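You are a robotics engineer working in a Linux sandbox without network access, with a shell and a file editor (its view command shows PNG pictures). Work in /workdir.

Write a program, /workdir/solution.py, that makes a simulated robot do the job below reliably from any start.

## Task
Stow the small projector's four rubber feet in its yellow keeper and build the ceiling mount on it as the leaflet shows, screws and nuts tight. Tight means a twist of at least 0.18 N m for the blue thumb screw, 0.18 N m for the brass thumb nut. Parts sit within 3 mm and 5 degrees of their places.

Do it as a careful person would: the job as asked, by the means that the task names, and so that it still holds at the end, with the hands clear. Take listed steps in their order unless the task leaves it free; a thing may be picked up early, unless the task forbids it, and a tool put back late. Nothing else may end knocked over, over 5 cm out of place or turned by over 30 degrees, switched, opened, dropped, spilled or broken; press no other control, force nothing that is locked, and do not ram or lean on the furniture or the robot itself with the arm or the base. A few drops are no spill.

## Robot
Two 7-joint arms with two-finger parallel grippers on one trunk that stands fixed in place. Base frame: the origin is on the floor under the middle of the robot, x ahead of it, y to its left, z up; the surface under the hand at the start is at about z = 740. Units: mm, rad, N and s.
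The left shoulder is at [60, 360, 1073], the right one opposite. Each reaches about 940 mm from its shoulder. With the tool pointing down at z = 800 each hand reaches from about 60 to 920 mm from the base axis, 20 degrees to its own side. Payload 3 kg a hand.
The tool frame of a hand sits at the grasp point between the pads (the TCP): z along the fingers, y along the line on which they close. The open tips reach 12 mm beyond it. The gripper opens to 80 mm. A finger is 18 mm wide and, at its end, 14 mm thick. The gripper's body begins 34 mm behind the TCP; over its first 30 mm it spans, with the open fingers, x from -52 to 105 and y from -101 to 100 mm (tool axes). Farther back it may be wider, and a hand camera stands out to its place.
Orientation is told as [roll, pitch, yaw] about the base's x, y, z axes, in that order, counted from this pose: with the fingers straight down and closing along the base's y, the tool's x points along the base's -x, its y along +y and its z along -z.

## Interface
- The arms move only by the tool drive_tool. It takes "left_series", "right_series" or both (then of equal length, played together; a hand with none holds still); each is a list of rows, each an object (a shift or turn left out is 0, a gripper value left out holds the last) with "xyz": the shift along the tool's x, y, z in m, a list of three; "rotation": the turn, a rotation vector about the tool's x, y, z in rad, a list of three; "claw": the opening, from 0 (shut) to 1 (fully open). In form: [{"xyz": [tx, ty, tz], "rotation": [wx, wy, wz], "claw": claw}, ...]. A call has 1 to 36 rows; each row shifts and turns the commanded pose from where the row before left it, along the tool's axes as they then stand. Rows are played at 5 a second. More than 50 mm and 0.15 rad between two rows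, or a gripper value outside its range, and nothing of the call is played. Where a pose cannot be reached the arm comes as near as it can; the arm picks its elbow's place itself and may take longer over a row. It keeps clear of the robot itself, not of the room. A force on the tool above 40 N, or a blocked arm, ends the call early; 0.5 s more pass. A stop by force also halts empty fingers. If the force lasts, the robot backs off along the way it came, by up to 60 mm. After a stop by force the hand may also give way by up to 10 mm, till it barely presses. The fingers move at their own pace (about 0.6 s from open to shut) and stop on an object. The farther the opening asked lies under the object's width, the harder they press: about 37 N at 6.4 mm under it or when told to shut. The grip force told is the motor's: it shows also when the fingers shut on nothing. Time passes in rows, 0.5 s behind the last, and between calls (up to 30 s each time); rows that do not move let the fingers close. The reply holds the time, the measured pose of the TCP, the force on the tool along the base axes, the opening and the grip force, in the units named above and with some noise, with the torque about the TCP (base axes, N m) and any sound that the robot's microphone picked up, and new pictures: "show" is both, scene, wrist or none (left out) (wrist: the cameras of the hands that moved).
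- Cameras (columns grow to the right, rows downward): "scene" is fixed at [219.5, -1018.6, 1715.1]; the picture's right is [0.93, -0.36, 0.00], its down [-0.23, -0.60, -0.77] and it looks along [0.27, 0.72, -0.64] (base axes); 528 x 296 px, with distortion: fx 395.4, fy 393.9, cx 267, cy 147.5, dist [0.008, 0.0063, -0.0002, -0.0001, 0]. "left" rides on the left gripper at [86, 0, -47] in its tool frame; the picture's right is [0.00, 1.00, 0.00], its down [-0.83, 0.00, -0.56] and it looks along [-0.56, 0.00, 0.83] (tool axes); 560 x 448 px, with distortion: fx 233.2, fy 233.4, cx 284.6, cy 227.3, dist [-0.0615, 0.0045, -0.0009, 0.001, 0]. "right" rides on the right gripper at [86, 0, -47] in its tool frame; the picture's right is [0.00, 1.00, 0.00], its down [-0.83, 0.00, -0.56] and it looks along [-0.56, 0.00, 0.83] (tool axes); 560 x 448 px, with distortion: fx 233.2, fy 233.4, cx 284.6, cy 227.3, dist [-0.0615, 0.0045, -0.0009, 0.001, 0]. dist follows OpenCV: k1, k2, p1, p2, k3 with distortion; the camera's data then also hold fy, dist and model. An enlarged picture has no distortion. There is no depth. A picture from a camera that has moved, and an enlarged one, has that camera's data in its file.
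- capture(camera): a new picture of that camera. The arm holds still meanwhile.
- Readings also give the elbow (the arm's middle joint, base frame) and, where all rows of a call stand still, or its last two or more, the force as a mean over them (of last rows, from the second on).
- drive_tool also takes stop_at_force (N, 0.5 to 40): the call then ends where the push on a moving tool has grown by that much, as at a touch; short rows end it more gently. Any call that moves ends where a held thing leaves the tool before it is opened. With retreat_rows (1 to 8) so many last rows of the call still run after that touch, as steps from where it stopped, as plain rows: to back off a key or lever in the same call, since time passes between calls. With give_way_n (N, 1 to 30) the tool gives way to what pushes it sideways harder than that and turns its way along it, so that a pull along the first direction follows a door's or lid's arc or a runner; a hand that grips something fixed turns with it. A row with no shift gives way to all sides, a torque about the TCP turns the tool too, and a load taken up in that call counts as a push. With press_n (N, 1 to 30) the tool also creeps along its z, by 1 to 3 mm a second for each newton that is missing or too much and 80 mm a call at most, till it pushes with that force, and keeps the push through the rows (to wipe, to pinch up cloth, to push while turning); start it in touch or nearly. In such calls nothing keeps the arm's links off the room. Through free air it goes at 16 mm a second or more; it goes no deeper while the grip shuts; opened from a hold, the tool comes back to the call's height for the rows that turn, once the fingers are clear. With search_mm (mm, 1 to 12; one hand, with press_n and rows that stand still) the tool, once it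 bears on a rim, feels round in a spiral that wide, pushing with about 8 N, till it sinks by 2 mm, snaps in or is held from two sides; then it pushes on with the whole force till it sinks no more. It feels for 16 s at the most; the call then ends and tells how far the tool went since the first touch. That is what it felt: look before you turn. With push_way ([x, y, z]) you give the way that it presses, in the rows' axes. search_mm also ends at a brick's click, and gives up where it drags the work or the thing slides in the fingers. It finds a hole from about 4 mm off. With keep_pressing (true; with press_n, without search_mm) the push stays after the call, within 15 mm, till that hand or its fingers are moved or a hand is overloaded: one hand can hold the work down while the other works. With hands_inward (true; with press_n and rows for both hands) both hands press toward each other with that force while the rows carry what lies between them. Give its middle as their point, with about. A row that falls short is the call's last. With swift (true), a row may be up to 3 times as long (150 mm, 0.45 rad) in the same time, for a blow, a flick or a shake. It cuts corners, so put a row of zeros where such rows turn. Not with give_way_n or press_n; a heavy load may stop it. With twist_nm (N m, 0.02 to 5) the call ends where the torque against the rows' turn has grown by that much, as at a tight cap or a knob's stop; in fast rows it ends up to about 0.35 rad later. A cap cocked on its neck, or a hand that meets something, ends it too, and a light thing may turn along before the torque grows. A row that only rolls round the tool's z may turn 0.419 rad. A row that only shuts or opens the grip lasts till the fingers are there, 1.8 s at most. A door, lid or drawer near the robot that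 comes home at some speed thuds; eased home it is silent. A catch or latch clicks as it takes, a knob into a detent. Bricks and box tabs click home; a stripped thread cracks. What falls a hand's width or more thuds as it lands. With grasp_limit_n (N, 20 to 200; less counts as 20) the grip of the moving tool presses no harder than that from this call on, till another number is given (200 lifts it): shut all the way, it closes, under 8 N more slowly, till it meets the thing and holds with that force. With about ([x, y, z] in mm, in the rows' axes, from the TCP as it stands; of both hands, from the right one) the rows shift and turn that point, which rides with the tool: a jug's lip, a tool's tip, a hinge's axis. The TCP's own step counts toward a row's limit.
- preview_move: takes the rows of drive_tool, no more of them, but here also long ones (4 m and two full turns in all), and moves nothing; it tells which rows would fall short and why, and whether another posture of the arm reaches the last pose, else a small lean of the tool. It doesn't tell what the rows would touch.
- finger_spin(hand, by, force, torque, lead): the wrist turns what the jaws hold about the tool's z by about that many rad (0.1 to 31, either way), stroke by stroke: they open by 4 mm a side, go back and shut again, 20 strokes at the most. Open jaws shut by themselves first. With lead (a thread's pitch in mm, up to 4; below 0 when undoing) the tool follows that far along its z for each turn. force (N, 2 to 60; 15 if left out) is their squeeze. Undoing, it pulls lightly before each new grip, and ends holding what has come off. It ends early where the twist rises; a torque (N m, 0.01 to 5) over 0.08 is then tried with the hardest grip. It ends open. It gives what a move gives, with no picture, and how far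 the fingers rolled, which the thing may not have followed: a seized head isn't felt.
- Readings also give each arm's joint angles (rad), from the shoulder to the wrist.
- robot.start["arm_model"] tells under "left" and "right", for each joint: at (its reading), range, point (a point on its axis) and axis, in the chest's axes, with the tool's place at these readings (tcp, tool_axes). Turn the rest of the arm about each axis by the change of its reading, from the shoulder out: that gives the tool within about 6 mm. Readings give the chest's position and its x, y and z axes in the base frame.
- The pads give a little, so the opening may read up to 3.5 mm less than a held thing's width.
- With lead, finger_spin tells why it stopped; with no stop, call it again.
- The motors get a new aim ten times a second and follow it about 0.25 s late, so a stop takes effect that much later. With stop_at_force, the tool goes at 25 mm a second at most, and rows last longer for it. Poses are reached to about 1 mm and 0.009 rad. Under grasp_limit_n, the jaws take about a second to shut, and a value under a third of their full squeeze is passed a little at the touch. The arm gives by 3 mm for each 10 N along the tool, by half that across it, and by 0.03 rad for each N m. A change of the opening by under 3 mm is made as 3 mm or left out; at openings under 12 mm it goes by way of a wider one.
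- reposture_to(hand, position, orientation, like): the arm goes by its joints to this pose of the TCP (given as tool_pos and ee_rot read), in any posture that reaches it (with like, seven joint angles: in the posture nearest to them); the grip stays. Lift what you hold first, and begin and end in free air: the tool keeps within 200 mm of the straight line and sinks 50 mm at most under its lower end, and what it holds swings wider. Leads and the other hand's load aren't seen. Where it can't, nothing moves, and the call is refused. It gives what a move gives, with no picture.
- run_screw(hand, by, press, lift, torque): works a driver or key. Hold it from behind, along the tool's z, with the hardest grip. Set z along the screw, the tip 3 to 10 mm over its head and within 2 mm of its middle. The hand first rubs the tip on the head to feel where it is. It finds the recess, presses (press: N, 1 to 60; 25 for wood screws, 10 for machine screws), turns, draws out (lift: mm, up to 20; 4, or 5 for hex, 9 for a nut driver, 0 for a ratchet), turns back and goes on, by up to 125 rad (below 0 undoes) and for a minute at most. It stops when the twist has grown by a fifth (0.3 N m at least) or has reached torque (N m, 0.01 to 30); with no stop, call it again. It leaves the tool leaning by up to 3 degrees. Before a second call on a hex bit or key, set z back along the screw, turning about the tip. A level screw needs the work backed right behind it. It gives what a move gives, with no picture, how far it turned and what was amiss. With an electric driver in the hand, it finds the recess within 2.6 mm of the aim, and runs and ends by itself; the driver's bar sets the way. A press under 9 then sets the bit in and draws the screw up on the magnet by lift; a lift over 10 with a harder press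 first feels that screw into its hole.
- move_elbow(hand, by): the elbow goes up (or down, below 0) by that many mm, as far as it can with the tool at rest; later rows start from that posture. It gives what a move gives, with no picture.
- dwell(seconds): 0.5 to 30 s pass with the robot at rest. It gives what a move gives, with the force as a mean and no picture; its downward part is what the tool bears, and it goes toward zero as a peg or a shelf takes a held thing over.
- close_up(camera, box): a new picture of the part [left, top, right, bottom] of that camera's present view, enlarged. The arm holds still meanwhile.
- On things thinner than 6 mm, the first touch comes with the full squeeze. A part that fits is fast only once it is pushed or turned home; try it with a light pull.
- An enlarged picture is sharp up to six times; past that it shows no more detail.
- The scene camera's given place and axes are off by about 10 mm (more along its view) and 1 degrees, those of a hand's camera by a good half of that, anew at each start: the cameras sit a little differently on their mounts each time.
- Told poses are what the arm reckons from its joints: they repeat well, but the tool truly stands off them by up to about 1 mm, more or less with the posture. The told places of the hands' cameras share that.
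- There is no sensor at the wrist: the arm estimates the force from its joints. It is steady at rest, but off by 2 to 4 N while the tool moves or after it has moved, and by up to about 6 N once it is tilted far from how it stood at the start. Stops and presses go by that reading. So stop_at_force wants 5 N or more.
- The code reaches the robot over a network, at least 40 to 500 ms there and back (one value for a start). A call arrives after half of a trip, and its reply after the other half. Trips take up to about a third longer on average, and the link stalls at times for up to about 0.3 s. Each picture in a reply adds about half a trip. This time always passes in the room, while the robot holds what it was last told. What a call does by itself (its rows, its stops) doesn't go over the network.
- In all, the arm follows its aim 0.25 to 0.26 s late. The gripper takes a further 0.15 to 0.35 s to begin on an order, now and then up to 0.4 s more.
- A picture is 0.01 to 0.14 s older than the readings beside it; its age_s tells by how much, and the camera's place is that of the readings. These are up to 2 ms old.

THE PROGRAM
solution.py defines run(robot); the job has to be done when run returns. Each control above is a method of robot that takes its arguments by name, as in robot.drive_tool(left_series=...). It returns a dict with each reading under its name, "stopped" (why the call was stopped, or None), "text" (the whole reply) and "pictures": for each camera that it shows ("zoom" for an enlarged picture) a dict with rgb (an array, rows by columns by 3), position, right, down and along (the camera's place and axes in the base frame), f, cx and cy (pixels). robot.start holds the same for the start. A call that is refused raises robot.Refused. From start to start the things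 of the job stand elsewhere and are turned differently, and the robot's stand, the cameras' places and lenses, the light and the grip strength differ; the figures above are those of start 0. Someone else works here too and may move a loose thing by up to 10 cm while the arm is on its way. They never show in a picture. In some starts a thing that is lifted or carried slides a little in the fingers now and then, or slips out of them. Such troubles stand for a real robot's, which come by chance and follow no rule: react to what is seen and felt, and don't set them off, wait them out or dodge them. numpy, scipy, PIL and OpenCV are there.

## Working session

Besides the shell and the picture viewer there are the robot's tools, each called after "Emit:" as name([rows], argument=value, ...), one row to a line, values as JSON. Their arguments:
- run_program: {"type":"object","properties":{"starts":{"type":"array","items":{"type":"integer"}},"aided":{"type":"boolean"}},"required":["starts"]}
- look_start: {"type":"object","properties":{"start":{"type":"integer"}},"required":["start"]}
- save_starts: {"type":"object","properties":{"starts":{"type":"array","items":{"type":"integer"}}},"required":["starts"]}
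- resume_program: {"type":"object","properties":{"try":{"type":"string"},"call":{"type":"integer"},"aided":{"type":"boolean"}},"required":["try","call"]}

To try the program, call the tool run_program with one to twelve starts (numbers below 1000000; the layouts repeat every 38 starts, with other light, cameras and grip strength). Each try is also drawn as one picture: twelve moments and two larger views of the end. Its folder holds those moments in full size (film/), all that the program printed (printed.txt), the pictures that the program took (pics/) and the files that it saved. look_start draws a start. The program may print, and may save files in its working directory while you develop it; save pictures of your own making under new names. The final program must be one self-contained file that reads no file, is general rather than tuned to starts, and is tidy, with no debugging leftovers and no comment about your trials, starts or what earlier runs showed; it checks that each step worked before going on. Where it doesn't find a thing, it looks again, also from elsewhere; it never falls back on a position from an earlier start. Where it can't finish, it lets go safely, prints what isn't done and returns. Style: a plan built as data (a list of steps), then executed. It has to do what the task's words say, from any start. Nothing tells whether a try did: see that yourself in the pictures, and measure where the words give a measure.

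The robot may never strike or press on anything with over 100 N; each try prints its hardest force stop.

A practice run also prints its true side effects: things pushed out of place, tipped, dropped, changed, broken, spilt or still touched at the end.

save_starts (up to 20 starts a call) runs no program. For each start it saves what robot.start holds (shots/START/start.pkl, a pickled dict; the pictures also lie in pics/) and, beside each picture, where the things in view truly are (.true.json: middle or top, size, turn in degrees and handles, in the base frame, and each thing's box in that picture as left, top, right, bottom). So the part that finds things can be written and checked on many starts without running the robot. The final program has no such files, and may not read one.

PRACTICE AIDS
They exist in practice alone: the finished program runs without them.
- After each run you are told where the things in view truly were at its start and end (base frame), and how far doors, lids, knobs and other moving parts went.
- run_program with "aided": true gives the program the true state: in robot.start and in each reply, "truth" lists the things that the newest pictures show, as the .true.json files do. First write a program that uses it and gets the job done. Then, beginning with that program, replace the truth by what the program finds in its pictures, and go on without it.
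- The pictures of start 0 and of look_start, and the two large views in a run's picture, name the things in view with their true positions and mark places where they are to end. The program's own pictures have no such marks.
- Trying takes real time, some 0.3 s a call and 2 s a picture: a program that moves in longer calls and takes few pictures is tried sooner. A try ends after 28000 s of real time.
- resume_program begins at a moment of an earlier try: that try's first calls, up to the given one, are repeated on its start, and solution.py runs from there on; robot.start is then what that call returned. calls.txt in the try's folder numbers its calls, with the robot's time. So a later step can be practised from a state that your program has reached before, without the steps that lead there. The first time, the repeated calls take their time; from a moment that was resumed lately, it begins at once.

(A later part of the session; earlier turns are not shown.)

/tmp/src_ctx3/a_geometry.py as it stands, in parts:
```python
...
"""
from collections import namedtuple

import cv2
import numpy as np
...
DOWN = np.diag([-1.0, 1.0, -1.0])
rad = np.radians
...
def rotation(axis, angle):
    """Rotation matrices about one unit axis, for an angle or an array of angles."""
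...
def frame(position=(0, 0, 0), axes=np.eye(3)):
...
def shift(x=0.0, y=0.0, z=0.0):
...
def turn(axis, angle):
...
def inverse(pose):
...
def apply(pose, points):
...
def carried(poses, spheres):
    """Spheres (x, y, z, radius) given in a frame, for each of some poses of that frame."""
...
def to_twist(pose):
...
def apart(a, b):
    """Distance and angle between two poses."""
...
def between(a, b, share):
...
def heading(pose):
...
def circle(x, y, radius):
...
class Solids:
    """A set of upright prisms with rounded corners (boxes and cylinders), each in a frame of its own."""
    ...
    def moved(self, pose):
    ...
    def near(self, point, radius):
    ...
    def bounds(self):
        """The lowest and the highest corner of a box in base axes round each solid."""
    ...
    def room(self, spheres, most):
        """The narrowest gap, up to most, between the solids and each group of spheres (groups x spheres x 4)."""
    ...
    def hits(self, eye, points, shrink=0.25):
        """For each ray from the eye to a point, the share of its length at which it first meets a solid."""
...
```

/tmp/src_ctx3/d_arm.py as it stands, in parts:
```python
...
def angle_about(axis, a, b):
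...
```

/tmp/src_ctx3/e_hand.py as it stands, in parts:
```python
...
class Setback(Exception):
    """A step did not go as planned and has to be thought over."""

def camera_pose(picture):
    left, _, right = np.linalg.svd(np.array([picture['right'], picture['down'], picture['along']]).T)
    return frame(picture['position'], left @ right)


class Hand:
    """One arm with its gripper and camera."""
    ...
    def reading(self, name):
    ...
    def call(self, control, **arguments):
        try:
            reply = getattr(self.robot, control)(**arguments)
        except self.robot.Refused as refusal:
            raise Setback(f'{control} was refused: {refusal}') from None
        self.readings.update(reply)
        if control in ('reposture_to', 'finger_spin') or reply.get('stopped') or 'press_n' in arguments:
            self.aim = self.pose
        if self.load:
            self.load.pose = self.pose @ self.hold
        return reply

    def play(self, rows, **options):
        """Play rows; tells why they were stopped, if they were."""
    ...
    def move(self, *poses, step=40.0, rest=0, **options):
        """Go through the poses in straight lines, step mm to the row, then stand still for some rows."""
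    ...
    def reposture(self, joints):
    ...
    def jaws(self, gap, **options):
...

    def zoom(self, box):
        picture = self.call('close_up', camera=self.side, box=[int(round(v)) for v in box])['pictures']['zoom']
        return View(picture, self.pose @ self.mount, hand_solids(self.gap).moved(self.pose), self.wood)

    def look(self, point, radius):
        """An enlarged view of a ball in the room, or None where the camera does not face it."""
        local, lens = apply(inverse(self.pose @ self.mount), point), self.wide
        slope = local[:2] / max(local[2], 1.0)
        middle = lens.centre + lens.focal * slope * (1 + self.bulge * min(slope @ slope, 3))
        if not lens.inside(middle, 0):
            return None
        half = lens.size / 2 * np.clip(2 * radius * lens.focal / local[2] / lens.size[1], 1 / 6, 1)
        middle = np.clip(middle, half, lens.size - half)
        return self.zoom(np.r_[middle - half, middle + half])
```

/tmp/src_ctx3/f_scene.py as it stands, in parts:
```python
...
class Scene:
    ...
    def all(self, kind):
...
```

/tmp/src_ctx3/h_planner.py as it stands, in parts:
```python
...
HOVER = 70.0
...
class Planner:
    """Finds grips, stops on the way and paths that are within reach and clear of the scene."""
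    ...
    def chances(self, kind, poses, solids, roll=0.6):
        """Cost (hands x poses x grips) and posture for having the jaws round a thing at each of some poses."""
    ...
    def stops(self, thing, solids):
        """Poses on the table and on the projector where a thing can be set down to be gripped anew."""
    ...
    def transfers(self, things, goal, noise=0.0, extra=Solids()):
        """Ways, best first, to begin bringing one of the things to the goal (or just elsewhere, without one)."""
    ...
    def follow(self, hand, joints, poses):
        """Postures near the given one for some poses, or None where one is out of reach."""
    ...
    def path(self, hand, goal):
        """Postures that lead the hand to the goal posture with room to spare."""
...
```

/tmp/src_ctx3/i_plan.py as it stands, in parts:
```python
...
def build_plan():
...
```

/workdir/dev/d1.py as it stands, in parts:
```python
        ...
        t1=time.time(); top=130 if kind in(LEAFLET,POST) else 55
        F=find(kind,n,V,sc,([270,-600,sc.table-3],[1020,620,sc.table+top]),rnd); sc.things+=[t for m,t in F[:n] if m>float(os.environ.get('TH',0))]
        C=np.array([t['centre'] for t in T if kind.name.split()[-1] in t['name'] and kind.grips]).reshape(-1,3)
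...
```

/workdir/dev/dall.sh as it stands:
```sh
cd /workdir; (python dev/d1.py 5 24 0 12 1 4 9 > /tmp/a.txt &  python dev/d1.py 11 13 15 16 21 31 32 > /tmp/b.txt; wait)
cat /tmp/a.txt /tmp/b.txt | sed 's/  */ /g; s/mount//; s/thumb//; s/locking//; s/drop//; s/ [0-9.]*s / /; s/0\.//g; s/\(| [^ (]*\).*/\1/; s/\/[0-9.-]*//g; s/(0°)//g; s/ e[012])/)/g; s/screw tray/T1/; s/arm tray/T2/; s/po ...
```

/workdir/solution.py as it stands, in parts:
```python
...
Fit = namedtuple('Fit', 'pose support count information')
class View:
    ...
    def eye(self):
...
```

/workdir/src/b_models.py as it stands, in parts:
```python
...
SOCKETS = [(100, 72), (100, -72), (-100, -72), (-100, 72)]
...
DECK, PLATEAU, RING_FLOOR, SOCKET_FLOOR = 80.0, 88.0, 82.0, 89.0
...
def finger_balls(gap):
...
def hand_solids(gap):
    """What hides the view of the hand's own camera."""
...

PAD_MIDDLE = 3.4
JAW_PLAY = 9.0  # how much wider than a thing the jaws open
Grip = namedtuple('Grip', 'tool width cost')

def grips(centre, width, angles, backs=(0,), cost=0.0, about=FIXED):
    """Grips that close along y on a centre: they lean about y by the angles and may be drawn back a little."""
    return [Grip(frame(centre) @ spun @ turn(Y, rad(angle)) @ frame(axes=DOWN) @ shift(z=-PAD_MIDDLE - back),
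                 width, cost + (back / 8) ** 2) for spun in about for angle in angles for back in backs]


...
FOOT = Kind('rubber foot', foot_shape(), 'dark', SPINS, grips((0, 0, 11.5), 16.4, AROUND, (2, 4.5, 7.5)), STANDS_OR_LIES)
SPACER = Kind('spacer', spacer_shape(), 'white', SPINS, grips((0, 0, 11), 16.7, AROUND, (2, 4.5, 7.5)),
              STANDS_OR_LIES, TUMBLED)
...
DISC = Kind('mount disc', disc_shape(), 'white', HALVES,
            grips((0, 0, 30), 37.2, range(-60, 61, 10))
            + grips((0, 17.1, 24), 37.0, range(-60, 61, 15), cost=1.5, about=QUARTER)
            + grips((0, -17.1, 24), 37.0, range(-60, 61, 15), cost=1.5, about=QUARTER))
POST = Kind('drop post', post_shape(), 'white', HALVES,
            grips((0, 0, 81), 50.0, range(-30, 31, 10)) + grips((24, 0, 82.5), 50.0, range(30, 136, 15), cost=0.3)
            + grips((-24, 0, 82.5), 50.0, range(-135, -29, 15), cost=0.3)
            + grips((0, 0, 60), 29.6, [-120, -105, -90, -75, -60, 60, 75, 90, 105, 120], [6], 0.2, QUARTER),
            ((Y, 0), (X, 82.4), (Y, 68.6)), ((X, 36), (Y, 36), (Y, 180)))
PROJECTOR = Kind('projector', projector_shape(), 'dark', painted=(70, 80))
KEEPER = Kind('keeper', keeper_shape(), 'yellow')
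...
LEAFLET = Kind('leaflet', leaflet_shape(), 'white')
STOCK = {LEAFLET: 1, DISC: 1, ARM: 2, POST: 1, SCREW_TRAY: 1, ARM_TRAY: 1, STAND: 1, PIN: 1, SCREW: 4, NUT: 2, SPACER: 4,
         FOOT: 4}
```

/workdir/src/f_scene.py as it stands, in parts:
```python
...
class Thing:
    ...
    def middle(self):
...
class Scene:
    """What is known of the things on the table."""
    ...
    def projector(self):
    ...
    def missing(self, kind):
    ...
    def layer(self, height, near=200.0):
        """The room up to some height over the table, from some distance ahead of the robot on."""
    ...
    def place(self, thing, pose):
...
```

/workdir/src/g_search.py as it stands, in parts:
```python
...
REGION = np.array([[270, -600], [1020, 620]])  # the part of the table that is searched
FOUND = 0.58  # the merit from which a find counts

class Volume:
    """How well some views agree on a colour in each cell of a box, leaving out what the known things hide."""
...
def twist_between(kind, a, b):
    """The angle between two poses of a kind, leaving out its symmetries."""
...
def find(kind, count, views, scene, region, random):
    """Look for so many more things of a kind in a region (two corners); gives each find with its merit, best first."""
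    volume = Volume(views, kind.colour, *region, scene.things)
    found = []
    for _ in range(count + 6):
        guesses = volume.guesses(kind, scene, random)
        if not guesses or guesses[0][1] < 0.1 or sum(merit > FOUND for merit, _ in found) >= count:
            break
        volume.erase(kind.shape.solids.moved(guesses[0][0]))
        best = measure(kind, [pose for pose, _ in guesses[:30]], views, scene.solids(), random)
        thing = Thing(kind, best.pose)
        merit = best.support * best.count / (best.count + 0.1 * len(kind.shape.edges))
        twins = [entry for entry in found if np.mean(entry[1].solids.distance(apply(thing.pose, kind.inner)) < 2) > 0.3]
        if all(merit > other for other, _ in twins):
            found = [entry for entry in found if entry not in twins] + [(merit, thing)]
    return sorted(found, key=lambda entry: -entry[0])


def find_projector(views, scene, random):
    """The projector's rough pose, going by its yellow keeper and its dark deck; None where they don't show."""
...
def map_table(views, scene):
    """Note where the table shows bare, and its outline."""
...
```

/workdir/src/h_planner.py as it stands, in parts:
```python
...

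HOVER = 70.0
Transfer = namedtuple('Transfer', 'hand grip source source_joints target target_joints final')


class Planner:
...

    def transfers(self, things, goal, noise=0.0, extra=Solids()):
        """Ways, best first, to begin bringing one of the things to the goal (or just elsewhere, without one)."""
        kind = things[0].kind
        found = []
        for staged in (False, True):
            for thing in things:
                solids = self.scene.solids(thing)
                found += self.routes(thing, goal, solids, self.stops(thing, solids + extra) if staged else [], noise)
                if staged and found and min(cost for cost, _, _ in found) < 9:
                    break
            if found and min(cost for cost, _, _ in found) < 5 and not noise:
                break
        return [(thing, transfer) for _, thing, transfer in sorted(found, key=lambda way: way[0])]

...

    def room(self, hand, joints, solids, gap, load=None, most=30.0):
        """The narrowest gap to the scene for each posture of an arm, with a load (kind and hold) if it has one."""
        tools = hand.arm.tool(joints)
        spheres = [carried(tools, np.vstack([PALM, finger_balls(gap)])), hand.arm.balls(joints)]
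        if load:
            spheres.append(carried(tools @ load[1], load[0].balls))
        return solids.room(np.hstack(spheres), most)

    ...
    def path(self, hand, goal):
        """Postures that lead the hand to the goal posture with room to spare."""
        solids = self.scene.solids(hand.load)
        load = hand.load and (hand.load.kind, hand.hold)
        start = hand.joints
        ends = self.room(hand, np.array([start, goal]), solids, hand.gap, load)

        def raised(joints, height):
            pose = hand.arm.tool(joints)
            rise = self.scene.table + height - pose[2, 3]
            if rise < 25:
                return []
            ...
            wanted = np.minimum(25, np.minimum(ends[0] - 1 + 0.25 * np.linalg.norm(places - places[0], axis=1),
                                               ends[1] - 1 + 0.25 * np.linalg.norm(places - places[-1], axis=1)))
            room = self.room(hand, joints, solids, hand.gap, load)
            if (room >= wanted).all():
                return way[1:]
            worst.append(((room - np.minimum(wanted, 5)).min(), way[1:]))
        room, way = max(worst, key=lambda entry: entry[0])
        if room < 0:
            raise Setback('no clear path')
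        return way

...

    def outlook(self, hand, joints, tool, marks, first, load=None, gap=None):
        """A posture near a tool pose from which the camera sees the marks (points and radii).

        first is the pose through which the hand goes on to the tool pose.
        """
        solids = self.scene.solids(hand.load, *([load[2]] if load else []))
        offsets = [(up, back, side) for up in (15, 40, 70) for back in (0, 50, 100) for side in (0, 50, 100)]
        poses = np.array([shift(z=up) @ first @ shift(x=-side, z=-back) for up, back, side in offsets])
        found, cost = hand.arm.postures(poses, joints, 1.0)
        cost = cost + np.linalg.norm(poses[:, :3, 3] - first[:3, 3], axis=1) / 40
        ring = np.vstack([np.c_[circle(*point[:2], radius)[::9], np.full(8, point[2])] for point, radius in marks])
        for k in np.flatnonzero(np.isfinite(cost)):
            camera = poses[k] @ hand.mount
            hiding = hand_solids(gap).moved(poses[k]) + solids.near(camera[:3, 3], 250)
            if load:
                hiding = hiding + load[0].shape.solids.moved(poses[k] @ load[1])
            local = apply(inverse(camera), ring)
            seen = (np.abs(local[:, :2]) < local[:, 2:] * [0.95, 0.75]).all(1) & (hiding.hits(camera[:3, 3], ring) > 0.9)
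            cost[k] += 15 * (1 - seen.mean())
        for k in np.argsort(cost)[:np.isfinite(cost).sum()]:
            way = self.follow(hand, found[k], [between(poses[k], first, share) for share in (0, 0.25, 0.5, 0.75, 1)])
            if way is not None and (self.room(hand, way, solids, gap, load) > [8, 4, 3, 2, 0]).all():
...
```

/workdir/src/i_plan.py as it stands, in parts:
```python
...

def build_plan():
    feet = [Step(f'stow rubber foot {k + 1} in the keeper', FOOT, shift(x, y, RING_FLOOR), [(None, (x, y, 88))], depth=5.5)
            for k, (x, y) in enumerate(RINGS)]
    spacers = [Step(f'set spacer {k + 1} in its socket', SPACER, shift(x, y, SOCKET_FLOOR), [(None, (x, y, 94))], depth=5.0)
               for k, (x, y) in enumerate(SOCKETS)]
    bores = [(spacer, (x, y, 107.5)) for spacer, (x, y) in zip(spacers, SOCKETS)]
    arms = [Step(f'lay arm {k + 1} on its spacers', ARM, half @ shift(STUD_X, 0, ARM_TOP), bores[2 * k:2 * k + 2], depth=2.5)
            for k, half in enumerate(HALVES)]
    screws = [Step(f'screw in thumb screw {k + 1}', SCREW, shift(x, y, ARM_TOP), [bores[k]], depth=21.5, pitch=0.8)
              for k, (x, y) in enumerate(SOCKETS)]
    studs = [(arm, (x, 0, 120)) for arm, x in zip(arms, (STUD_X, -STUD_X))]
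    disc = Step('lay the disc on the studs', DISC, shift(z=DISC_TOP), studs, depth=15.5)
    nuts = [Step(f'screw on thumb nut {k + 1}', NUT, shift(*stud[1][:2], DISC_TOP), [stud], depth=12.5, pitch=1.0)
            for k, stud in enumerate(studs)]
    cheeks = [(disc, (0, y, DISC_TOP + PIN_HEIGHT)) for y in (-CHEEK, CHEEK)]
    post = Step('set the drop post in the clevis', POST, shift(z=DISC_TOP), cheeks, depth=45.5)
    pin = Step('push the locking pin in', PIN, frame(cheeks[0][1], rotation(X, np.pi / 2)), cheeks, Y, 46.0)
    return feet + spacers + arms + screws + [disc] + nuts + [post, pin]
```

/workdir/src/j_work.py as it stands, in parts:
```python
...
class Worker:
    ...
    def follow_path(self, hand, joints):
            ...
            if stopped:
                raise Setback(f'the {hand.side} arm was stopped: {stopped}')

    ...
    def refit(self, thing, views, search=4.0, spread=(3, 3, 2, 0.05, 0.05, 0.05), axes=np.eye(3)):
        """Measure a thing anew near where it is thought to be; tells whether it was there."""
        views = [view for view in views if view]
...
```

```bash
cd /workdir; sed -i 's/^FOUND = 0.58/FOUND = 0.53/' src/g_search.py; git init -q . 2>/dev/null; mv src/j_work.py /tmp/j_work_old.py
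cat > src/j_scout.py <<'E'
# ------------------------------------------------------------------------------------------------- scout

TABLE = 740.0
TALL, LOW = 272.0, 110.0  # the heights of the leaflet and of all else on the table
STATIONS = [(470, 280, 0), (745, 200, 0), (745, 130, 180), (600, 330, -90), (600, 90, 90)]  # left hand: x, y, degrees
SURE = 0.45  # the share of a model's edges that has to show for a fit to count


class Scout:
    """Moves the hands about, finds the things on the table and keeps track of them."""

    def __init__(self, robot):
        readings = dict(robot.start)
        self.hands = [Hand(robot, side, readings) for side in ('left', 'right')]
        self.scene = Scene(TABLE)
        self.planner = Planner(self.scene, self.hands)
        self.random = np.random.default_rng(0)

    def travel(self, hand, joints):
        """Park the other hand and go to a posture."""
        for other in self.hands:
            if other is not hand and np.abs(other.joints - other.home).max() > 0.5:
                self.follow_path(other, other.home)
        self.follow_path(hand, joints)

    def follow_path(self, hand, joints):
        for posture in self.planner.path(hand, joints):
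            stopped = hand.reposture(posture)
            if stopped:
                raise Setback(f'the {hand.side} arm was stopped: {stopped}')

    def visit(self, hand, postures):
        """Yields at each of the postures that there is a clear path to."""
        for joints in postures:
            try:
                self.travel(hand, joints)
            except Blocked:
                continue
            yield

    def tour(self, stray=0.0):
        """Views of the whole table, hand by hand, from stations that stray by some mm and degrees from the usual."""
        views = {}
        for hand, outward in zip(self.hands, (1, -1)):
            stations = (STATIONS + stray * self.random.uniform(-1, 1, (len(STATIONS), 3))) * [1, outward, outward]
            tools = frame(np.c_[stations[:, :2], np.full(len(stations), TABLE + 310)], rotation(Z, rad(stations[:, 2])) @ DOWN)
            postures, costs = hand.arm.postures(tools, hand.joints, 0.05)
            views[hand] = [view for _ in self.visit(hand, postures[np.isfinite(costs)]) for view in hand.panorama()]
        return views

    def circle_round(self, hand, point, radius, distances, count):
        """Views of a ball from sides that are as unlike as can be."""
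        postures = self.planner.viewpoints(hand, point, distances, count, self.scene.layer(LOW))
        views = []
        for _ in self.visit(hand, postures):
            hand.call('dwell', seconds=0.5)
            views.append(hand.look(point, radius))
        return views

    def survey(self):
        """Find the projector, calibrate both cameras on its keeper, then find all else."""
        scene = self.scene
        for stray in (0, 40, 40):
            scene.unknown = scene.layer(TALL)
            tour = self.tour(stray)
            views = sum(tour.values(), [])
            pose = find_projector(views, scene, self.random)
            if pose is not None and self.calibrate_on(pose, tour):
                break
        else:
            raise Setback('the projector was not found')
        map_table(views, scene)
        scene.things += [Thing(FOOT, scene.projector.pose @ shift(x, y, SOCKET_FLOOR)) for x, y in SOCKETS]
        hints = {kind: self.collect(kind, views, REGION) for kind in STOCK}
        if not scene.missing(LEAFLET):
            scene.unknown = Solids()
        for kind in STOCK:
            self.search(kind, hints[kind], tours=1 if kind.grips else 0)
        scene.unknown = Solids()

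    def calibrate_on(self, pose, tour):
        """Correct the cameras' mounts and the tour's views, given the projector's rough pose; tells if it worked."""
        scene = self.scene
        behind = min(PROJECTOR.shape.solids.moved(pose).bounds()[1][:, 0].max(), 800)
        scene.unknown = scene.layer(LOW) + scene.layer(TALL, behind)
        poses = []
        for hand in self.hands[::-1]:
            views = self.circle_round(hand, apply(pose, KEEPER.middle), 85, (190, 320), 7)
            correction, found, agreed = calibrate(KEEPER.shape, pose, views) if len(views) > 3 else (None, None, 0)
            if agreed < 4:
                return False
            hand.mount = hand.mount @ correction
            for view in tour[hand]:
                view.pose = view.pose @ correction
            poses.append(found)
        pose = between(*poses, 0.5)
        scene.table = pose[2, 3]
        scene.things = [Thing(PROJECTOR, frame(pose[:3, 3], rotation(Z, heading(pose))))]
        return True

    def collect(self, kind, views, region):
        """Add the missing things of a kind that the views show; gives the places where one may be but isn't sure."""
        scene, hints = self.scene, []
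        if scene.missing(kind) and views:
            for merit, thing in find(kind, scene.missing(kind), views, scene, region, self.random):
                if merit > FOUND and scene.missing(kind):
                    scene.things.append(thing)
                else:
                    hints.append(thing.middle)
        return hints

    def look_about(self, kind, point, radius):
        """Look for the missing things of a kind round a point."""
        hand = min(self.hands, key=lambda each: np.linalg.norm(point - each.arm.shoulder) + 400 * bool(each.load))
        radius = radius + kind.radius
        views = self.circle_round(hand, point, radius, (np.clip(2.2 * radius, 220, 340),), 4)
        return self.collect(kind, views, point[:2] + [[-radius], [radius]])

    def search(self, kind, hints, tours=2):
        """Look closely at the hinted places, then all over the table, until nothing of a kind is missing."""
        for left in range(tours, -1, -1):
            for point in hints[:3]:
                if self.scene.missing(kind):
                    self.look_about(kind, point, 40)
            if not self.scene.missing(kind) or not left:
                return
            hints = self.collect(kind, sum(self.tour(40).values(), []), REGION)

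    def refind(self, thing):
        """Look for a thing that is no longer where it was thought to be."""
        self.scene.things.remove(thing)
        point = np.r_[thing.middle[:2], min(thing.middle[2], self.scene.table + 50)]
        self.search(thing.kind, self.look_about(thing.kind, point, 115))

    def refit(self, thing, views, search=4.0, spread=(3, 3, 0.7, 0.03, 0.03, 0.05), axes=np.eye(3)):
        """Measure a thing anew near where it is thought to be; tells whether it was there."""
        views = [view for view in views if view]
        blockers = self.scene.solids(thing)
        found = fit(thing.kind.shape, thing.pose, views, spread, blockers, 0.0, 1.2, axes=axes)
        if search and found.support < 0.8:
            found = max(found, fit(thing.kind.shape, thing.pose, views, spread, blockers, search, 1.0, axes=axes), key=evidence)
        if found.support < SURE or found.count < 15:
            return False
        self.scene.place(thing, found.pose)
        return True


E
cat > src/k_work.py <<'E'
# -------------------------------------------------------------------------------------------------- work

TIGHT = 0.25  # N m


class Lost(Setback):
    """A thing is not where it was thought to be."""

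    def __init__(self, thing, text='is not seen where it should be'):
        super().__init__(f'the {thing.kind.name} {text}')
        self.thing = thing


class Worker(Scout):
    """Carries out steps: picks, puts, presses and screws, and checks each result."""

    def carry_out(self, step):
        """Go on with a step, thinking it over after each setback, until it is done."""
        setbacks, lost = 0, None
        for _ in range(30):
            try:
                if lost:
                    thing, lost = lost, None
                    self.refind(thing)
                thing = self.anchor(step)
                if thing is None:
                    self.bring(step, setbacks)
                elif not thing.fast:
                    self.fasten(thing, setbacks)
                else:
                    return
            except Setback as setback:
                print(f'{step.text}: {setback}')
                setbacks, lost = setbacks + 1, self.dropped() or getattr(setback, 'thing', None)
                if setbacks > 12:
                    break
        raise Setback('it went wrong too often')

    def dropped(self):
        """The thing that has left the jaws unasked, if one has."""
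        for hand in self.hands:
            if hand.load:
                hand.call('dwell', seconds=0.5)
                if hand.gap < hand.grip.width / 2:
                    thing, hand.load = hand.load, None
                    return thing

    # measuring

    def anchor(self, step):
        """The thing that a step has put in its place (the projector for no step)."""
        return next((thing for thing in self.scene.things if thing.step is step), None) if step else self.scene.projector

    def marks(self, step):
        """Where the step's marks are now, going by the things that bear them."""
        return np.array([apply(self.anchor(by).pose @ inverse(by.seat if by else np.eye(4)), point)
                         for by, point in step.marks])

    def goal(self, step):
        base, marks = self.scene.projector.pose, self.marks(step)
        planned = apply(base, [point for _, point in step.marks])
        twist = angle_about(Z, planned[-1] - planned[0], marks[-1] - marks[0]) if len(marks) > 1 else 0.0
        return frame(marks.mean(0)) @ turn(Z, twist) @ frame(-planned.mean(0)) @ base @ step.seat

    def way(self, step):
        return self.scene.projector.pose[:3, :3] @ step.way

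    def measure_site(self, hand, step):
        """Measure the things that the step's part goes into or onto."""
        for thing in {self.anchor(by): None for by, _ in step.marks}:
            marks = self.marks(step)[[self.anchor(by) is thing for by, _ in step.marks]]
            view = hand.look(marks.mean(0), 14 if thing.kind is SPACER else 40 if thing.kind is DISC else 26)
            if not self.refit(thing, [view], 3.0, (1.5, 1.5, 0.5, 0.0005, 0.0005, 0.01 if thing.kind is DISC else 0.002)):
                raise Setback(f'the {thing.kind.name} is not seen where it should be')

    def check_hold(self, hand):
        """Make sure that the load is still in the jaws, and measure how it lies there."""
        thing = hand.load
        if hand.gap < hand.grip.width / 2:
            raise Setback(f'the {thing.kind.name} is not in the jaws')
        view = hand.look(thing.middle, thing.kind.radius + 4)
        if self.refit(thing, [view], 4.0, (0.8, 0.3, 1.2, 0.015, 0.05, 0.015), hand.pose[:3, :3]):
            hand.hold = inverse(hand.pose) @ thing.pose

    def sight(self, hand, thing, search=5.0):
        if not self.refit(thing, [hand.look(thing.middle, thing.kind.radius + 8)], search):
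            raise Lost(thing)

    def check_seat(self, thing, step, most):
        """Make sure that a thing sits at its step's place, standing out by so many mm at the most."""
        goal, way = self.goal(step), self.way(step)
        thing.pose = min(thing.pose @ thing.kind.turns, key=lambda pose: apart(pose, goal)[1])
        off = thing.middle - apply(goal, thing.kind.middle)
        out, aside, angle = -off @ way, np.linalg.norm(np.cross(off, way)), twist_between(thing.kind, thing.pose, goal)
        print('   seat: out %.2f aside %.2f angle %.1f' % (out, aside, np.degrees(angle)))
        if out > most + 1.8 or aside > 2.8 + 0.1 * most or angle > rad(4.5 + most):
            thing.step = None
            raise Setback(f'the {thing.kind.name} does not sit in its place')
        thing.step = step

    # picking and putting

    def bring(self, step, setbacks):
        """Take a loose part one leg of its way: into its seat, or to a stop where it can be gripped anew."""
        if self.scene.missing(step.kind):
            self.search(step.kind, [])
        loose = [hand.load for hand in self.hands if hand.load] or [t for t in self.scene.all(step.kind) if not t.step]
        if not loose:
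            raise Setback(f'no {step.kind.name} is to be found')
        marks = self.marks(step)
        thing, transfer = self.planner.choose(loose, Site(self.goal(step), self.way(step), step.depth, marks, step.square),
                                              0.4 * setbacks)
        hand = transfer.hand
        print(' transfer', hand.side, thing.middle, '->', transfer.site.pose[:3, 3], transfer.final, 'lean',
              np.degrees(np.arccos([-(p @ transfer.grip.tool)[2, 2] for p in (transfer.source, transfer.site.pose)])))
        if not hand.load:
            self.pick(thing, transfer)
        if transfer.final:
            self.install(step, transfer)
        else:
            self.travel(hand, self.planner.outlook(transfer, thing, hand.hold))
            self.check_hold(hand)
            self.lower(hand, transfer.site.pose, -Z, 2.0)
            self.release(hand)
            self.sight(hand, thing)

    def reach_for(self, thing, hand, grip, joints):
        """Bring the open jaws round a thing."""
        self.travel(hand, self.planner.hover(hand, joints, thing.pose @ grip.tool))
        hand.jaws(grip.width + JAW_PLAY)
        self.sight(hand, thing, 7.0)
        tool = thing.pose @ grip.tool
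        lowest = (carried(tool[None], finger_balls(grip.width + JAW_PLAY))[0] @ [0, 0, 1, -1]).min()
        tool = shift(z=max(0, self.scene.table + 1.2 - lowest)) @ tool
        stopped = hand.move(tool @ shift(z=-26), step=25) or hand.move(tool, step=5, stop_at_force=7)
        if stopped and apart(hand.pose, tool)[0] > 2.5:
            hand.move(tool @ shift(z=-HOVER))
            raise Lost(thing, 'or something else was in the way of the fingers')

    def pick(self, thing, transfer):
        hand, grip = transfer.hand, transfer.grip
        thing.pose = transfer.source
        self.reach_for(thing, hand, grip, transfer.source_joints)
        hand.jaws(0)
        print('   gap', hand.gap)
        if abs(hand.gap - grip.width + 1) > 3.5:
            hand.jaws(max(hand.gap, grip.width) + JAW_PLAY)
            hand.move(hand.pose @ shift(z=-HOVER))
            raise Lost(thing, 'was not between the jaws as planned')
        hold = inverse(hand.pose) @ thing.pose
        hold[1, 3] = inverse(grip.tool)[1, 3]
        hand.load, hand.grip, hand.hold = thing, grip, hold
        stopped = hand.move(shift(z=LIFT) @ hand.pose, step=9, rest=1)
        if stopped:
            raise Setback(f'lifting the {thing.kind.name} was stopped: {stopped}')
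        self.check_hold(hand)

    def lower(self, hand, target, way, depth):
        """Take the load along the way until it is at the target or touches; gives the mm that are left."""
        def tool(height):
            return frame(-height * way) @ target @ inverse(hand.hold)

        stopped = hand.move(tool(depth + 8), step=25) or hand.move(tool(depth + 2), step=3)
        if stopped:
            raise Setback(f'the {hand.side} arm was stopped: {stopped}')
        hand.move(tool(-1.0), step=2.5, stop_at_force=7)
        print('   lowered: off', hand.load.pose[:3, 3] - target[:3, 3], 'F', hand.reading('ft_force'))
        return (target[:3, 3] - hand.load.pose[:3, 3]) @ way

    def install(self, step, transfer):
        """Put the load into its seat, as far as it goes without turning or hard pressing."""
        hand, way = transfer.hand, self.way(step)
        thing, variant = hand.load, inverse(self.goal(step)) @ transfer.site.pose
        self.travel(hand, self.planner.outlook(transfer, thing, hand.hold))
        self.measure_site(hand, step)
        self.check_hold(hand)
        target = frame(-step.tight * way) @ self.goal(step) @ variant
        depth = step.depth - step.tight
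        left = self.lower(hand, target, way, depth)
        if left > step.slack:
            hand.press(way, 10, search_mm=3)
            left = (target[:3, 3] - thing.pose[:3, 3]) @ way
            print('   searched: off', thing.pose[:3, 3] - target[:3, 3], 'F', hand.reading('ft_force'))
        if left > step.slack:
            hand.move(frame((left - depth - 12) * way) @ hand.pose, step=6)
            raise Setback(f'the {thing.kind.name} did not go in')
        fast = not step.tight
        if step.pitch and hand.grip.square:
            fast = self.screw_down(hand, thing, step)
        self.release(hand)
        self.sight(hand, thing)
        self.check_seat(thing, step, 0.0 if fast else step.tight)
        thing.fast = fast

    def release(self, hand):
        hand.load = None
        hand.jaws(hand.grip.width + JAW_PLAY)
        hand.move(hand.pose @ shift(z=-HOVER), step=18, rest=1)

    # fastening

    def fasten(self, thing, setbacks):
        """Press a part home or screw it tight, from straight above."""
        step = thing.step
        thing.pose = frame(thing.middle) @ frame(axes=self.goal(step)[:3, :3]) @ frame(-thing.kind.middle)
        hand, grip, thing.pose, joints = self.planner.from_above(thing, 0.4 * setbacks)
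        if step.pitch:
            self.reach_for(thing, hand, grip, joints)
            hand.grip = grip
            fast = self.screw_down(hand, thing, step)
            self.release(hand)
        else:
            fast = self.press_home(thing, hand, grip, joints)
        self.sight(hand, thing)
        self.check_seat(thing, step, 0.0 if fast else step.tight)
        if not fast:
            raise Setback(f'the {thing.kind.name} is not fast yet')
        thing.fast = True

    def press_home(self, thing, hand, grip, joints):
        tool = thing.pose @ grip.tool
        if hand.pose[2, 2] > -0.999 or np.linalg.norm((hand.pose - tool)[:2, 3]) > 10:
            self.travel(hand, self.planner.hover(hand, joints, tool))
        top = thing.solids.bounds()[1][:, 2].max()
        above = frame(np.r_[thing.middle[:2], top + TIP + 5], hand.pose[:3, :3])
        hand.jaws(0)
        hand.move(above, step=20)
        hand.press(-Z, 30)
        sunk = top + TIP - hand.pose[2, 3]
        print('   pressed: sunk %.2f' % sunk, hand.reading('ft_force'))
        force = hand.reading('ft_force')[2]
        hand.move(above @ shift(z=-40), step=15)
        hand.jaws(grip.width + JAW_PLAY)
        thing.pose = shift(z=self.goal(thing.step)[2, 3] - thing.pose[2, 3]) @ thing.pose
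        return force > 26

    def screw_down(self, hand, thing, step):
        """Spin the part between the jaws until the twist rises; tells whether it has."""
        hand.load = None
        start = hand.pose[2, 3]
        for _ in range(4):
            left = step.tight + 1.5 - (start - hand.pose[2, 3])
            if left < 0.1:
                break
            reply = hand.call('finger_spin', hand=hand.side, by=float(min(31, left / step.pitch * 2 * np.pi)), force=15,
                              torque=TIGHT, lead=step.pitch)
            print('   spin dz %.2f' % (hand.pose[2, 3] - start), hand.reading('ft_force'), hand.gap)
            if 'twist' in reply['text']:
                thing.pose = shift(z=self.goal(step)[2, 3] - thing.pose[2, 3]) @ thing.pose
                return True
        return False


E
cat > src/l_run.py <<'E'
def run(robot):
    plan = build_plan()
    worker = Worker(robot)
    worker.survey()
    for step in plan:
        worker.carry_out(step)
E
python - <<'E'
p='src/i_plan.py'; s=open(p).read()
a=s.index("Step = "); b=s.index("def build_plan")
s=s[:a]+'''Step = namedtuple('Step', 'text kind seat marks depth way tight pitch slack square', defaults=(-Z, 0.0, 0.0, 1.5, False))
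"""One part to bring to its seat (projector's frame).

marks: what it goes into or onto, each as the step that placed that thing (None for the projector) and a point;
depth and way: how far and whither it goes in; tight: the last stretch of that, which takes pressing or, with a pitch,
turning; slack: how much earlier it may stop; square: whether it has to be held along its axis.
"""


'''+s[b:]
s=s.replace("[(None, (x, y, 88))], depth=5.5)","[(None, (x, y, 88))], 5.8,\n                 tight=3.0)")
s=s.replace("[(None, (x, y, 94))], depth=5.0)","[(None, (x, y, 94))], 5.0,\n                    slack=2.5)")
s=s.replace("depth=2.5)","2.5)").replace("depth=21.5, pitch=0.8)","21.5, tight=3.2, pitch=0.8, slack=2.0)").replace("depth=15.5)","15.5, slack=2.5)")
s=s.replace("depth=12.5, pitch=1.0)","12.5, tight=11.5, pitch=1.0, square=True)").replace("depth=45.5)","45.5, slack=2.5)").replace("cheeks, Y, 46.0)","cheeks, 46.0, Y, slack=2.0)")
open(p,'w').write(s)

p='src/b_models.py'; s=open(p).read()
s=s.replace("Grip = namedtuple('Grip', 'tool width cost')","Grip = namedtuple('Grip', 'tool width cost square')")
s=s.replace("width, cost + (back / 8) ** 2) for spun","width, cost + (back / 8) ** 2, angle == 0) for spun")
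s=s.replace("PAD_MIDDLE = 3.4","PAD_MIDDLE, TIP = 3.4, 12.2  # along the tool's z")
open(p,'w').write(s)

p='src/e_hand.py'; s=open(p).read()
s=s.replace('''def camera_pose''','''class Blocked(Setback):
    """No clear way was found; nothing has moved."""


def camera_pose''')
s=s.replace('''    def zoom(self, box):''','''    def press(self, way, force, **options):
        """Creep along a direction until the tool pushes with a force."""
        self.play([{'xyz': [0, 0, 0]}] * 8, press_n=force, push_way=(way @ self.pose[:3, :3]).tolist(), **options)

    def zoom(self, box):''')
s=s.replace('''    def look(self''','''    def panorama(self):
        """Enlarged views of all that the camera sees beyond the fingers."""
        tile = self.wide.size / 3
        return [self.zoom(np.r_[corner * tile, (corner + 1) * tile]) for corner in np.indices((3, 2)).reshape(2, -1).T]

    def look(self''')
s=s.replace("raise Setback(f'{control} was refused","raise Blocked(f'{control} was refused")
open(p,'w').write(s)

p='src/g_search.py'; s=open(p).read()
s=s.replace("    volume = Volume(views, kind.colour, *region, scene.things)\n","""    top = 130 if kind in (LEAFLET, POST) or any(thing.step for thing in scene.things) else 55
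    low, high = (np.r_[corner, scene.table + height] for corner, height in zip(region, (-3, top)))
    volume = Volume(views, kind.colour, low, high, scene.things)
""")
open(p,'w').write(s)
p='dev/d1.py'; s=open(p).read()
s=s.replace("([270,-600,sc.table-3],[1020,620,sc.table+top])","REGION"); open(p,'w').write(s)

p='src/h_planner.py'; s=open(p).read()
s=s.replace("""HOVER = 70.0
Transfer = namedtuple('Transfer', 'hand grip source source_joints target target_joints final')
""","""HOVER, LIFT = 70.0, 30.0
Site = namedtuple('Site', 'pose way depth marks square')  # where a thing goes, how it goes in and what has to be seen
Transfer = namedtuple('Transfer', 'hand grip source source_joints site site_joints final')
""")
a=s.index("    def transfers("); b=s.index("    def room(self, hand")
s=s[:a]+'''    def choose(self, things, site, noise=0.0):
        """The best way to begin bringing one of the things to a site (or just elsewhere, without one)."""
        found = []
        for staged in (False, True):
            for thing in things:
                solids = self.scene.solids(thing)
                ways = self.routes(thing, site, solids, self.stops(thing, solids) if staged else [], noise)
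                found += islice((way for way in ways if self.works(*way[1:])), 1)
                if staged and found and min(cost for cost, _, _ in found) < 9:
                    break
            if found and min(cost for cost, _, _ in found) < 5 and not noise:
                break
        if not found:
            raise Blocked(f'no way is found to move the {things[0].kind.name}')
        return min(found, key=lambda way: way[0])[1:]

    def works(self, thing, transfer):
        """Whether the hand can come up to both ends of a transfer."""
        hand = transfer.hand
        try:
            if hand.load is not thing:
                self.hover(hand, transfer.source_joints, transfer.source @ transfer.grip.tool, thing, transfer.grip.width)
            self.outlook(transfer, thing, hand.hold if hand.load is thing else inverse(transfer.grip.tool))
        except Blocked:
            return False
        return True

    def routes(self, thing, site, solids, stops, noise):
        """First legs, with the cost of the whole route, from a thing's pose by way of the stops to the site."""
        kind = thing.kind
        ends = [thing.pose] + ([site.pose] if site else [])
        nodes = []
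        for poses, turns, roll in ((ends, kind.turns, 0.6), (stops, kind.turns[::2 if kind.round else 1], 0.4)):
            if len(poses):
                poses = np.array(poses)[:, None] @ turns
                costs, joints = self.chances(kind, poses.reshape(-1, 4, 4), solids, roll)
                costs = costs + noise * self.random.random(costs.shape)
                nodes += zip(poses, np.split(costs, len(poses), 1), np.split(joints, len(poses), 1))
        if site and site.square:
            nodes[1][1][..., [not grip.square for grip in kind.grips]] = np.inf
        for k, hand in enumerate(self.hands):
            if hand.load is thing:
                nodes[0][1][:] = np.inf
                nodes[0][1][k, 0, [grip is hand.grip for grip in kind.grips]] = 0
        best = np.array([costs.min(1).ravel() for _, costs, _ in nodes])
        to_go = np.full(len(nodes), np.inf if site else 0.0)
        to_go[0] = np.inf
        if site:
            to_go[1] = 0.0
            for _ in range(3):
                onward = (best[1:] + to_go[1:, None]).min(0)
                to_go[2:] = (best[2:] + onward).min(1) + 3.0
        covered = solids.room(carried(frame(np.outer([0.3, 0.6, 1], LIFT * Z)) @ thing.pose, kind.balls), 0).min() < -1
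        total = best[0] + best + to_go[:, None] + 6 * covered
        for node, choice in zip(*np.unravel_index(np.argsort(total, axis=None)[:40], total.shape)):
            if np.isfinite(total[node, choice]):
                k, g = divmod(choice, len(kind.grips))
                (source, first), (target, second) = ((poses[costs[k, :, g].argmin()], joints[k, costs[k, :, g].argmin(), g])
                                                     for poses, costs, joints in (nodes[0], nodes[node]))
                final = bool(site) and node == 1
                end = site._replace(pose=target) if final else Site(target, -Z, 2.0, [], False)
                yield total[node, choice], thing, Transfer(self.hands[k], kind.grips[g], source, first, end, second, final)

    def from_above(self, thing, noise=0.0):
        """The hand, grip, pose of the thing and posture for working on a seated thing along its axis."""
        kind, poses = thing.kind, thing.pose @ thing.kind.turns
        costs, joints = self.chances(kind, poses, self.scene.solids(thing))
        costs = costs + [0 if grip.square else np.inf for grip in kind.grips] + noise * self.random.random(costs.shape)
        costs += np.array([np.linalg.norm(hand.pose[:3, 3] - thing.middle) / 300 for hand in self.hands])[:, None, None]
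        if not np.isfinite(costs.min()):
            raise Blocked(f'the {kind.name} cannot be reached from above')
        k, variant, g = np.unravel_index(costs.argmin(), costs.shape)
        return self.hands[k], kind.grips[g], poses[variant], joints[k, variant, g]

'''+s[b:]
s=s.replace("""        solids = self.scene.solids(hand.load)
        load = hand.load and""","""        solids = self.scene.solids(hand.load) + self.scene.unknown
        load = hand.load and""")
s=s.replace("raise Setback('no clear path')","raise Blocked('no clear path')")
a=s.index("    def outlook(")
s=s[:a]+'''    def hover(self, hand, joints, tool, thing=None, width=0.0):
        """The posture from which the hand goes straight on to a tool pose; with a thing, that line has to be clear."""
        way = self.follow(hand, joints, [tool @ shift(z=-back) for back in np.linspace(HOVER, 10, 5)])
        if way is None or thing and self.room(hand, way, self.scene.solids(thing), width + JAW_PLAY).min() < 0.5:
            raise Blocked('no clear way down')
        return way[0]

    def outlook(self, transfer, thing, hold):
        """A posture near the transfer's site from which the camera sees its marks and the hand goes straight on."""
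        hand, site, gap = transfer.hand, transfer.site, transfer.grip.width
        solids = self.scene.solids(thing)
        first = frame(-(site.depth + 8) * site.way) @ site.pose @ inverse(hold)
        offsets = [(up, back, side) for up in (15, 40, 70) for back in (0, 50, 100) for side in (0, 50, 100)]
        poses = np.array([shift(z=up) @ first @ shift(x=-side, z=-back) for up, back, side in offsets])
        found, cost = hand.arm.postures(poses, transfer.site_joints, 1.0)
        cost = cost + np.linalg.norm(poses[:, :3, 3] - first[:3, 3], axis=1) / 40
        for mark in site.marks:
            ring = np.c_[circle(*mark[:2], 8)[::9], np.full(8, mark[2])]
            for k in np.flatnonzero(np.isfinite(cost)):
                camera = poses[k] @ hand.mount
                hiding = hand_solids(gap).moved(poses[k]) + thing.kind.shape.solids.moved(poses[k] @ hold)
                local = apply(inverse(camera), ring)
                seen = (hiding + solids.near(camera[:3, 3], 250)).hits(camera[:3, 3], ring) > 0.9
                cost[k] += 15 * (1 - (seen & (np.abs(local[:, :2]) < local[:, 2:] * [0.95, 0.75]).all(1)).mean())
        for k in np.argsort(cost)[:np.isfinite(cost).sum()]:
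            way = self.follow(hand, found[k], [between(poses[k], first, share) for share in (0, 0.25, 0.5, 0.75, 1)])
            if way is not None and (self.room(hand, way, solids, gap, (thing.kind, hold)) > [8, 4, 3, 2, 0]).all():
                return found[k]
        raise Blocked('no clear way in')

    def viewpoints(self, hand, point, distances, count, avoid):
        """Postures, as unlike as can be, from which the hand's camera faces a point."""
        options = [(yaw, pitch, back) for yaw in range(-180, 180, 30) for pitch in (10, 35, 55) for back in distances]
        facing = frame(axes=DOWN @ hand.mount[:3, :3])
        level = np.arccos(hand.mount[2, 2])
        cameras = np.array([frame(point) @ turn(Z, rad(yaw)) @ turn(Y, level - rad(pitch)) @ facing @ shift(z=-back)
                            for yaw, pitch, back in options])
        joints, cost = hand.arm.postures(cameras @ inverse(hand.mount))
        solids = self.scene.solids(hand.load)
        usable = (cost < 2.5) & (self.room(hand, joints, solids + self.scene.unknown + avoid, 80) > 12)
        hidden = [solids.hits(camera[:3, 3], point[None] + 10 * Z)[0] < 0.9 for camera in cameras]
        traits = np.c_[cameras[:, :3, :3].reshape(-1, 9), np.array(options)[:, 2] / 110]
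        merit, cost, chosen = np.where(usable, 9 - cost, -np.inf), np.where(usable, 0.2 * cost + hidden, 0), []
        while len(chosen) < min(count, usable.sum()):
            chosen.append((merit - cost).argmax())
            merit = np.minimum(merit, np.linalg.norm(traits - traits[chosen[-1]], axis=1))
            merit[chosen[-1]] = -np.inf
        return [joints[k] for k in sorted(chosen, key=lambda k: joints[k, 6])]


'''
open(p,'w').write(s)
p='src/a_geometry.py'; s=open(p).read()
s=s.replace("from collections import namedtuple\n","from collections import namedtuple\nfrom itertools import islice\n"); open(p,'w').write(s)
E
cat > dev/h.py <<'E'
import pickle,time,os,glob,traceback,sys
np.set_printoptions(precision=2,suppress=True,linewidth=170)
LOG=dict(n=0,calls=0,f=0)
KINDS={k.name:k for k in list(globals().values()) if isinstance(k,Kind)}
_print=print; _out=open('log.txt','w')
def print(*a,loud=False):
    _print(*a,file=_out,flush=True)
    if loud: _print(*a,flush=True)
def slim(v): return dict(jpg=cv2.imencode('.jpg',v.rgb,[1,97,cv2.IMWRITE_JPEG_SAMPLING_FACTOR,cv2.IMWRITE_JPEG_SAMPLING_FACTOR_444])[1],f=v.focal,cx=v.centre[0],cy=v.centre[1],pose=v.pose,hand=(v.hand.poses,v.hand.sizes),wood=v.wood)
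_refit=Scout.refit; _fit=fit; LAST=[]
def fit(*a,**k):
    r=_fit(*a,**k); LAST.append(r); return r
def refit(self,thing,views,*a,**k):
    old=thing.pose; del LAST[:]; ok=_refit(self,thing,views,*a,**k); LOG['n']+=1; b=self.scene.solids(thing)
    best=max(LAST,key=evidence) if LAST else Fit(old,0,0,0); d=apply(best.pose,thing.kind.middle)-apply(old,thing.kind.middle)
    print('  fit#%d %s %s sup %s n %d d'%(LOG['n'],thing.kind.name,'ok' if ok else 'FAIL',[round(float(f.support),2) for f in LAST][:4],best.count),d,'rot %.1f'%np.degrees(twist_between(thing.kind,old,best.pose)))
    os.makedirs('fits',exist_ok=True)
    pickle.dump(dict(kind=thing.kind.name,old=old,new=best.pose,views=[slim(v) for v in views if v],blockers=(b.poses,b.sizes),a=a,k=k),open('fits/%d.pkl'%LOG['n'],'wb'))
    return ok
Scout.refit=refit
def dump(sc,plan=()): return dict(table=sc.table,free=sc.free,outline=sc.outline,things=[(t.kind.name,t.pose,t.step and t.step.text,t.fast) for t in sc.things])
_find=find; SEEN={}
def find(kind,count,views,scene,region,random):
    t=time.process_time(); r=_find(kind,count,views,scene,region,random); LOG['f']+=1; os.makedirs('finds',exist_ok=True)
    if id(views[0]) not in SEEN: SEEN[id(views[0])]=(LOG['f'],views[0].rgb[:1,:1],views[0]); pickle.dump([slim(v) for v in views],open('finds/v%d.pkl'%LOG['f'],'wb'))
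    pickle.dump(dict(kind=kind.name,count=count,views=SEEN[id(views[0])][0],scene=dump(scene),region=region,found=[(m,t.pose) for m,t in r]),open('finds/%d.pkl'%LOG['f'],'wb'))
    print('  find#%d %s x%d %dv %.0fs'%(LOG['f'],kind.name,count,len(views),time.process_time()-t),' '.join('%.2f(%d,%d,%d %d°)'%(m,*t.middle,np.degrees(np.arccos(np.clip(t.pose[2,2],-1,1)))) for m,t in r[:count+1])); return r
_cal=calibrate
def calibrate(*a):
    r=_cal(*a); print('  calibrated',len(a[2]),r[2],to_twist(r[0])*[1,1,1,57,57,57],r[1][:3,3],'%.2f'%np.degrees(heading(r[1]))); return r
_call=Hand.call
def call(self,control,**a):
    r=_call(self,control,**a); LOG['calls']+=1
    if r.get('stopped'): print('   [%d %s stopped: %s]'%(LOG['calls'],control,str(r['stopped']).replace('the force on the tool changed by as much as was asked','TOUCH')[:45 if 'as much as was asked' in str(r['stopped']) else 200]))
    T=[l for l in r['text'].split('\n') if not l.startswith(('left_','right_','chest','t:','stopped'))]
    if control=='finger_spin' or 'search_mm' in a or 'ound' in ' '.join(T): print('   TEXT[%d]'%LOG['calls'],' | '.join(T)[:500])
    return r
Hand.call=call
def key(r): return '%.1f_%.1f_%.1f'%(r['t'],r['left_tool_pos'][0],r['right_tool_pos'][0])
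def save(w,k):
    h=w.hands[0]; h.call('dwell',seconds=0.5); os.makedirs('/workdir/ck',exist_ok=True)
    st=dict(k=k,log=dict(LOG),model=h.readings['arm_model'],mounts=[x.mount for x in w.hands],**dump(w.scene)); st['log']['pics']={s:p for s,p in LOG['pics'].items() if s!='scene'}
    for f in('/workdir/ck/%s.pkl'%key(h.readings),'ck%d.pkl'%k): pickle.dump(st,open(f,'wb'))
    print('== checkpoint step',k,'call',LOG['calls'],'t',h.readings['t'],'cpu %.0f'%time.process_time())
def rebuild(sc,st,plan):
    sc.table,sc.free,sc.outline=st['table'],st['free'],st['outline']; sc.things=[]
    for n,p,s,f in st['things']:
        t=Thing(KINDS[n],p); t.step=next((x for x in plan if x.text==s),None); t.fast=f; sc.things.append(t)
def restore(robot,plan):
    if robot.start['t']<1: LOG['pics']=robot.start['pictures']; return Worker(robot),None
    st=pickle.load(open('/workdir/ck/%s.pkl'%key(robot.start),'rb')); LOG.update(st['log']); robot.start['arm_model']=st['model']; robot.start['pictures']=LOG['pics']; w=Worker(robot)
    for x,m in zip(w.hands,st['mounts']): x.mount=m
    rebuild(w.scene,st,plan); return w,st['k']
LASTSTEP=99
def run(robot):
    plan=build_plan(); w,k0=restore(robot,plan); k=-1
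    try:
        if k0 is None: w.survey(); k0=0; save(w,0)
        for k in range(k0,min(len(plan),LASTSTEP)):
            print('STEP',k,plan[k].text); w.carry_out(plan[k]); save(w,k+1)
        print('DONE',w.hands[0].readings['t'],loud=True)
    except Exception as e: print('ABORT at',k,repr(e),loud=True); print(traceback.format_exc())
E
echo "LASTSTEP=8" > dev/upto.py; bash dev/build.sh h upto
printf 'runs\nshots\nck\nstart*\n*.png\n*.pkl\n' > .gitignore; git add -A >/dev/null 2>&1; git -c user.name=a -c user.email=a@b commit -qm "scout and worker" ; rm -f ck/*
```

```text
1961 solution.pybash: git: command not found
```

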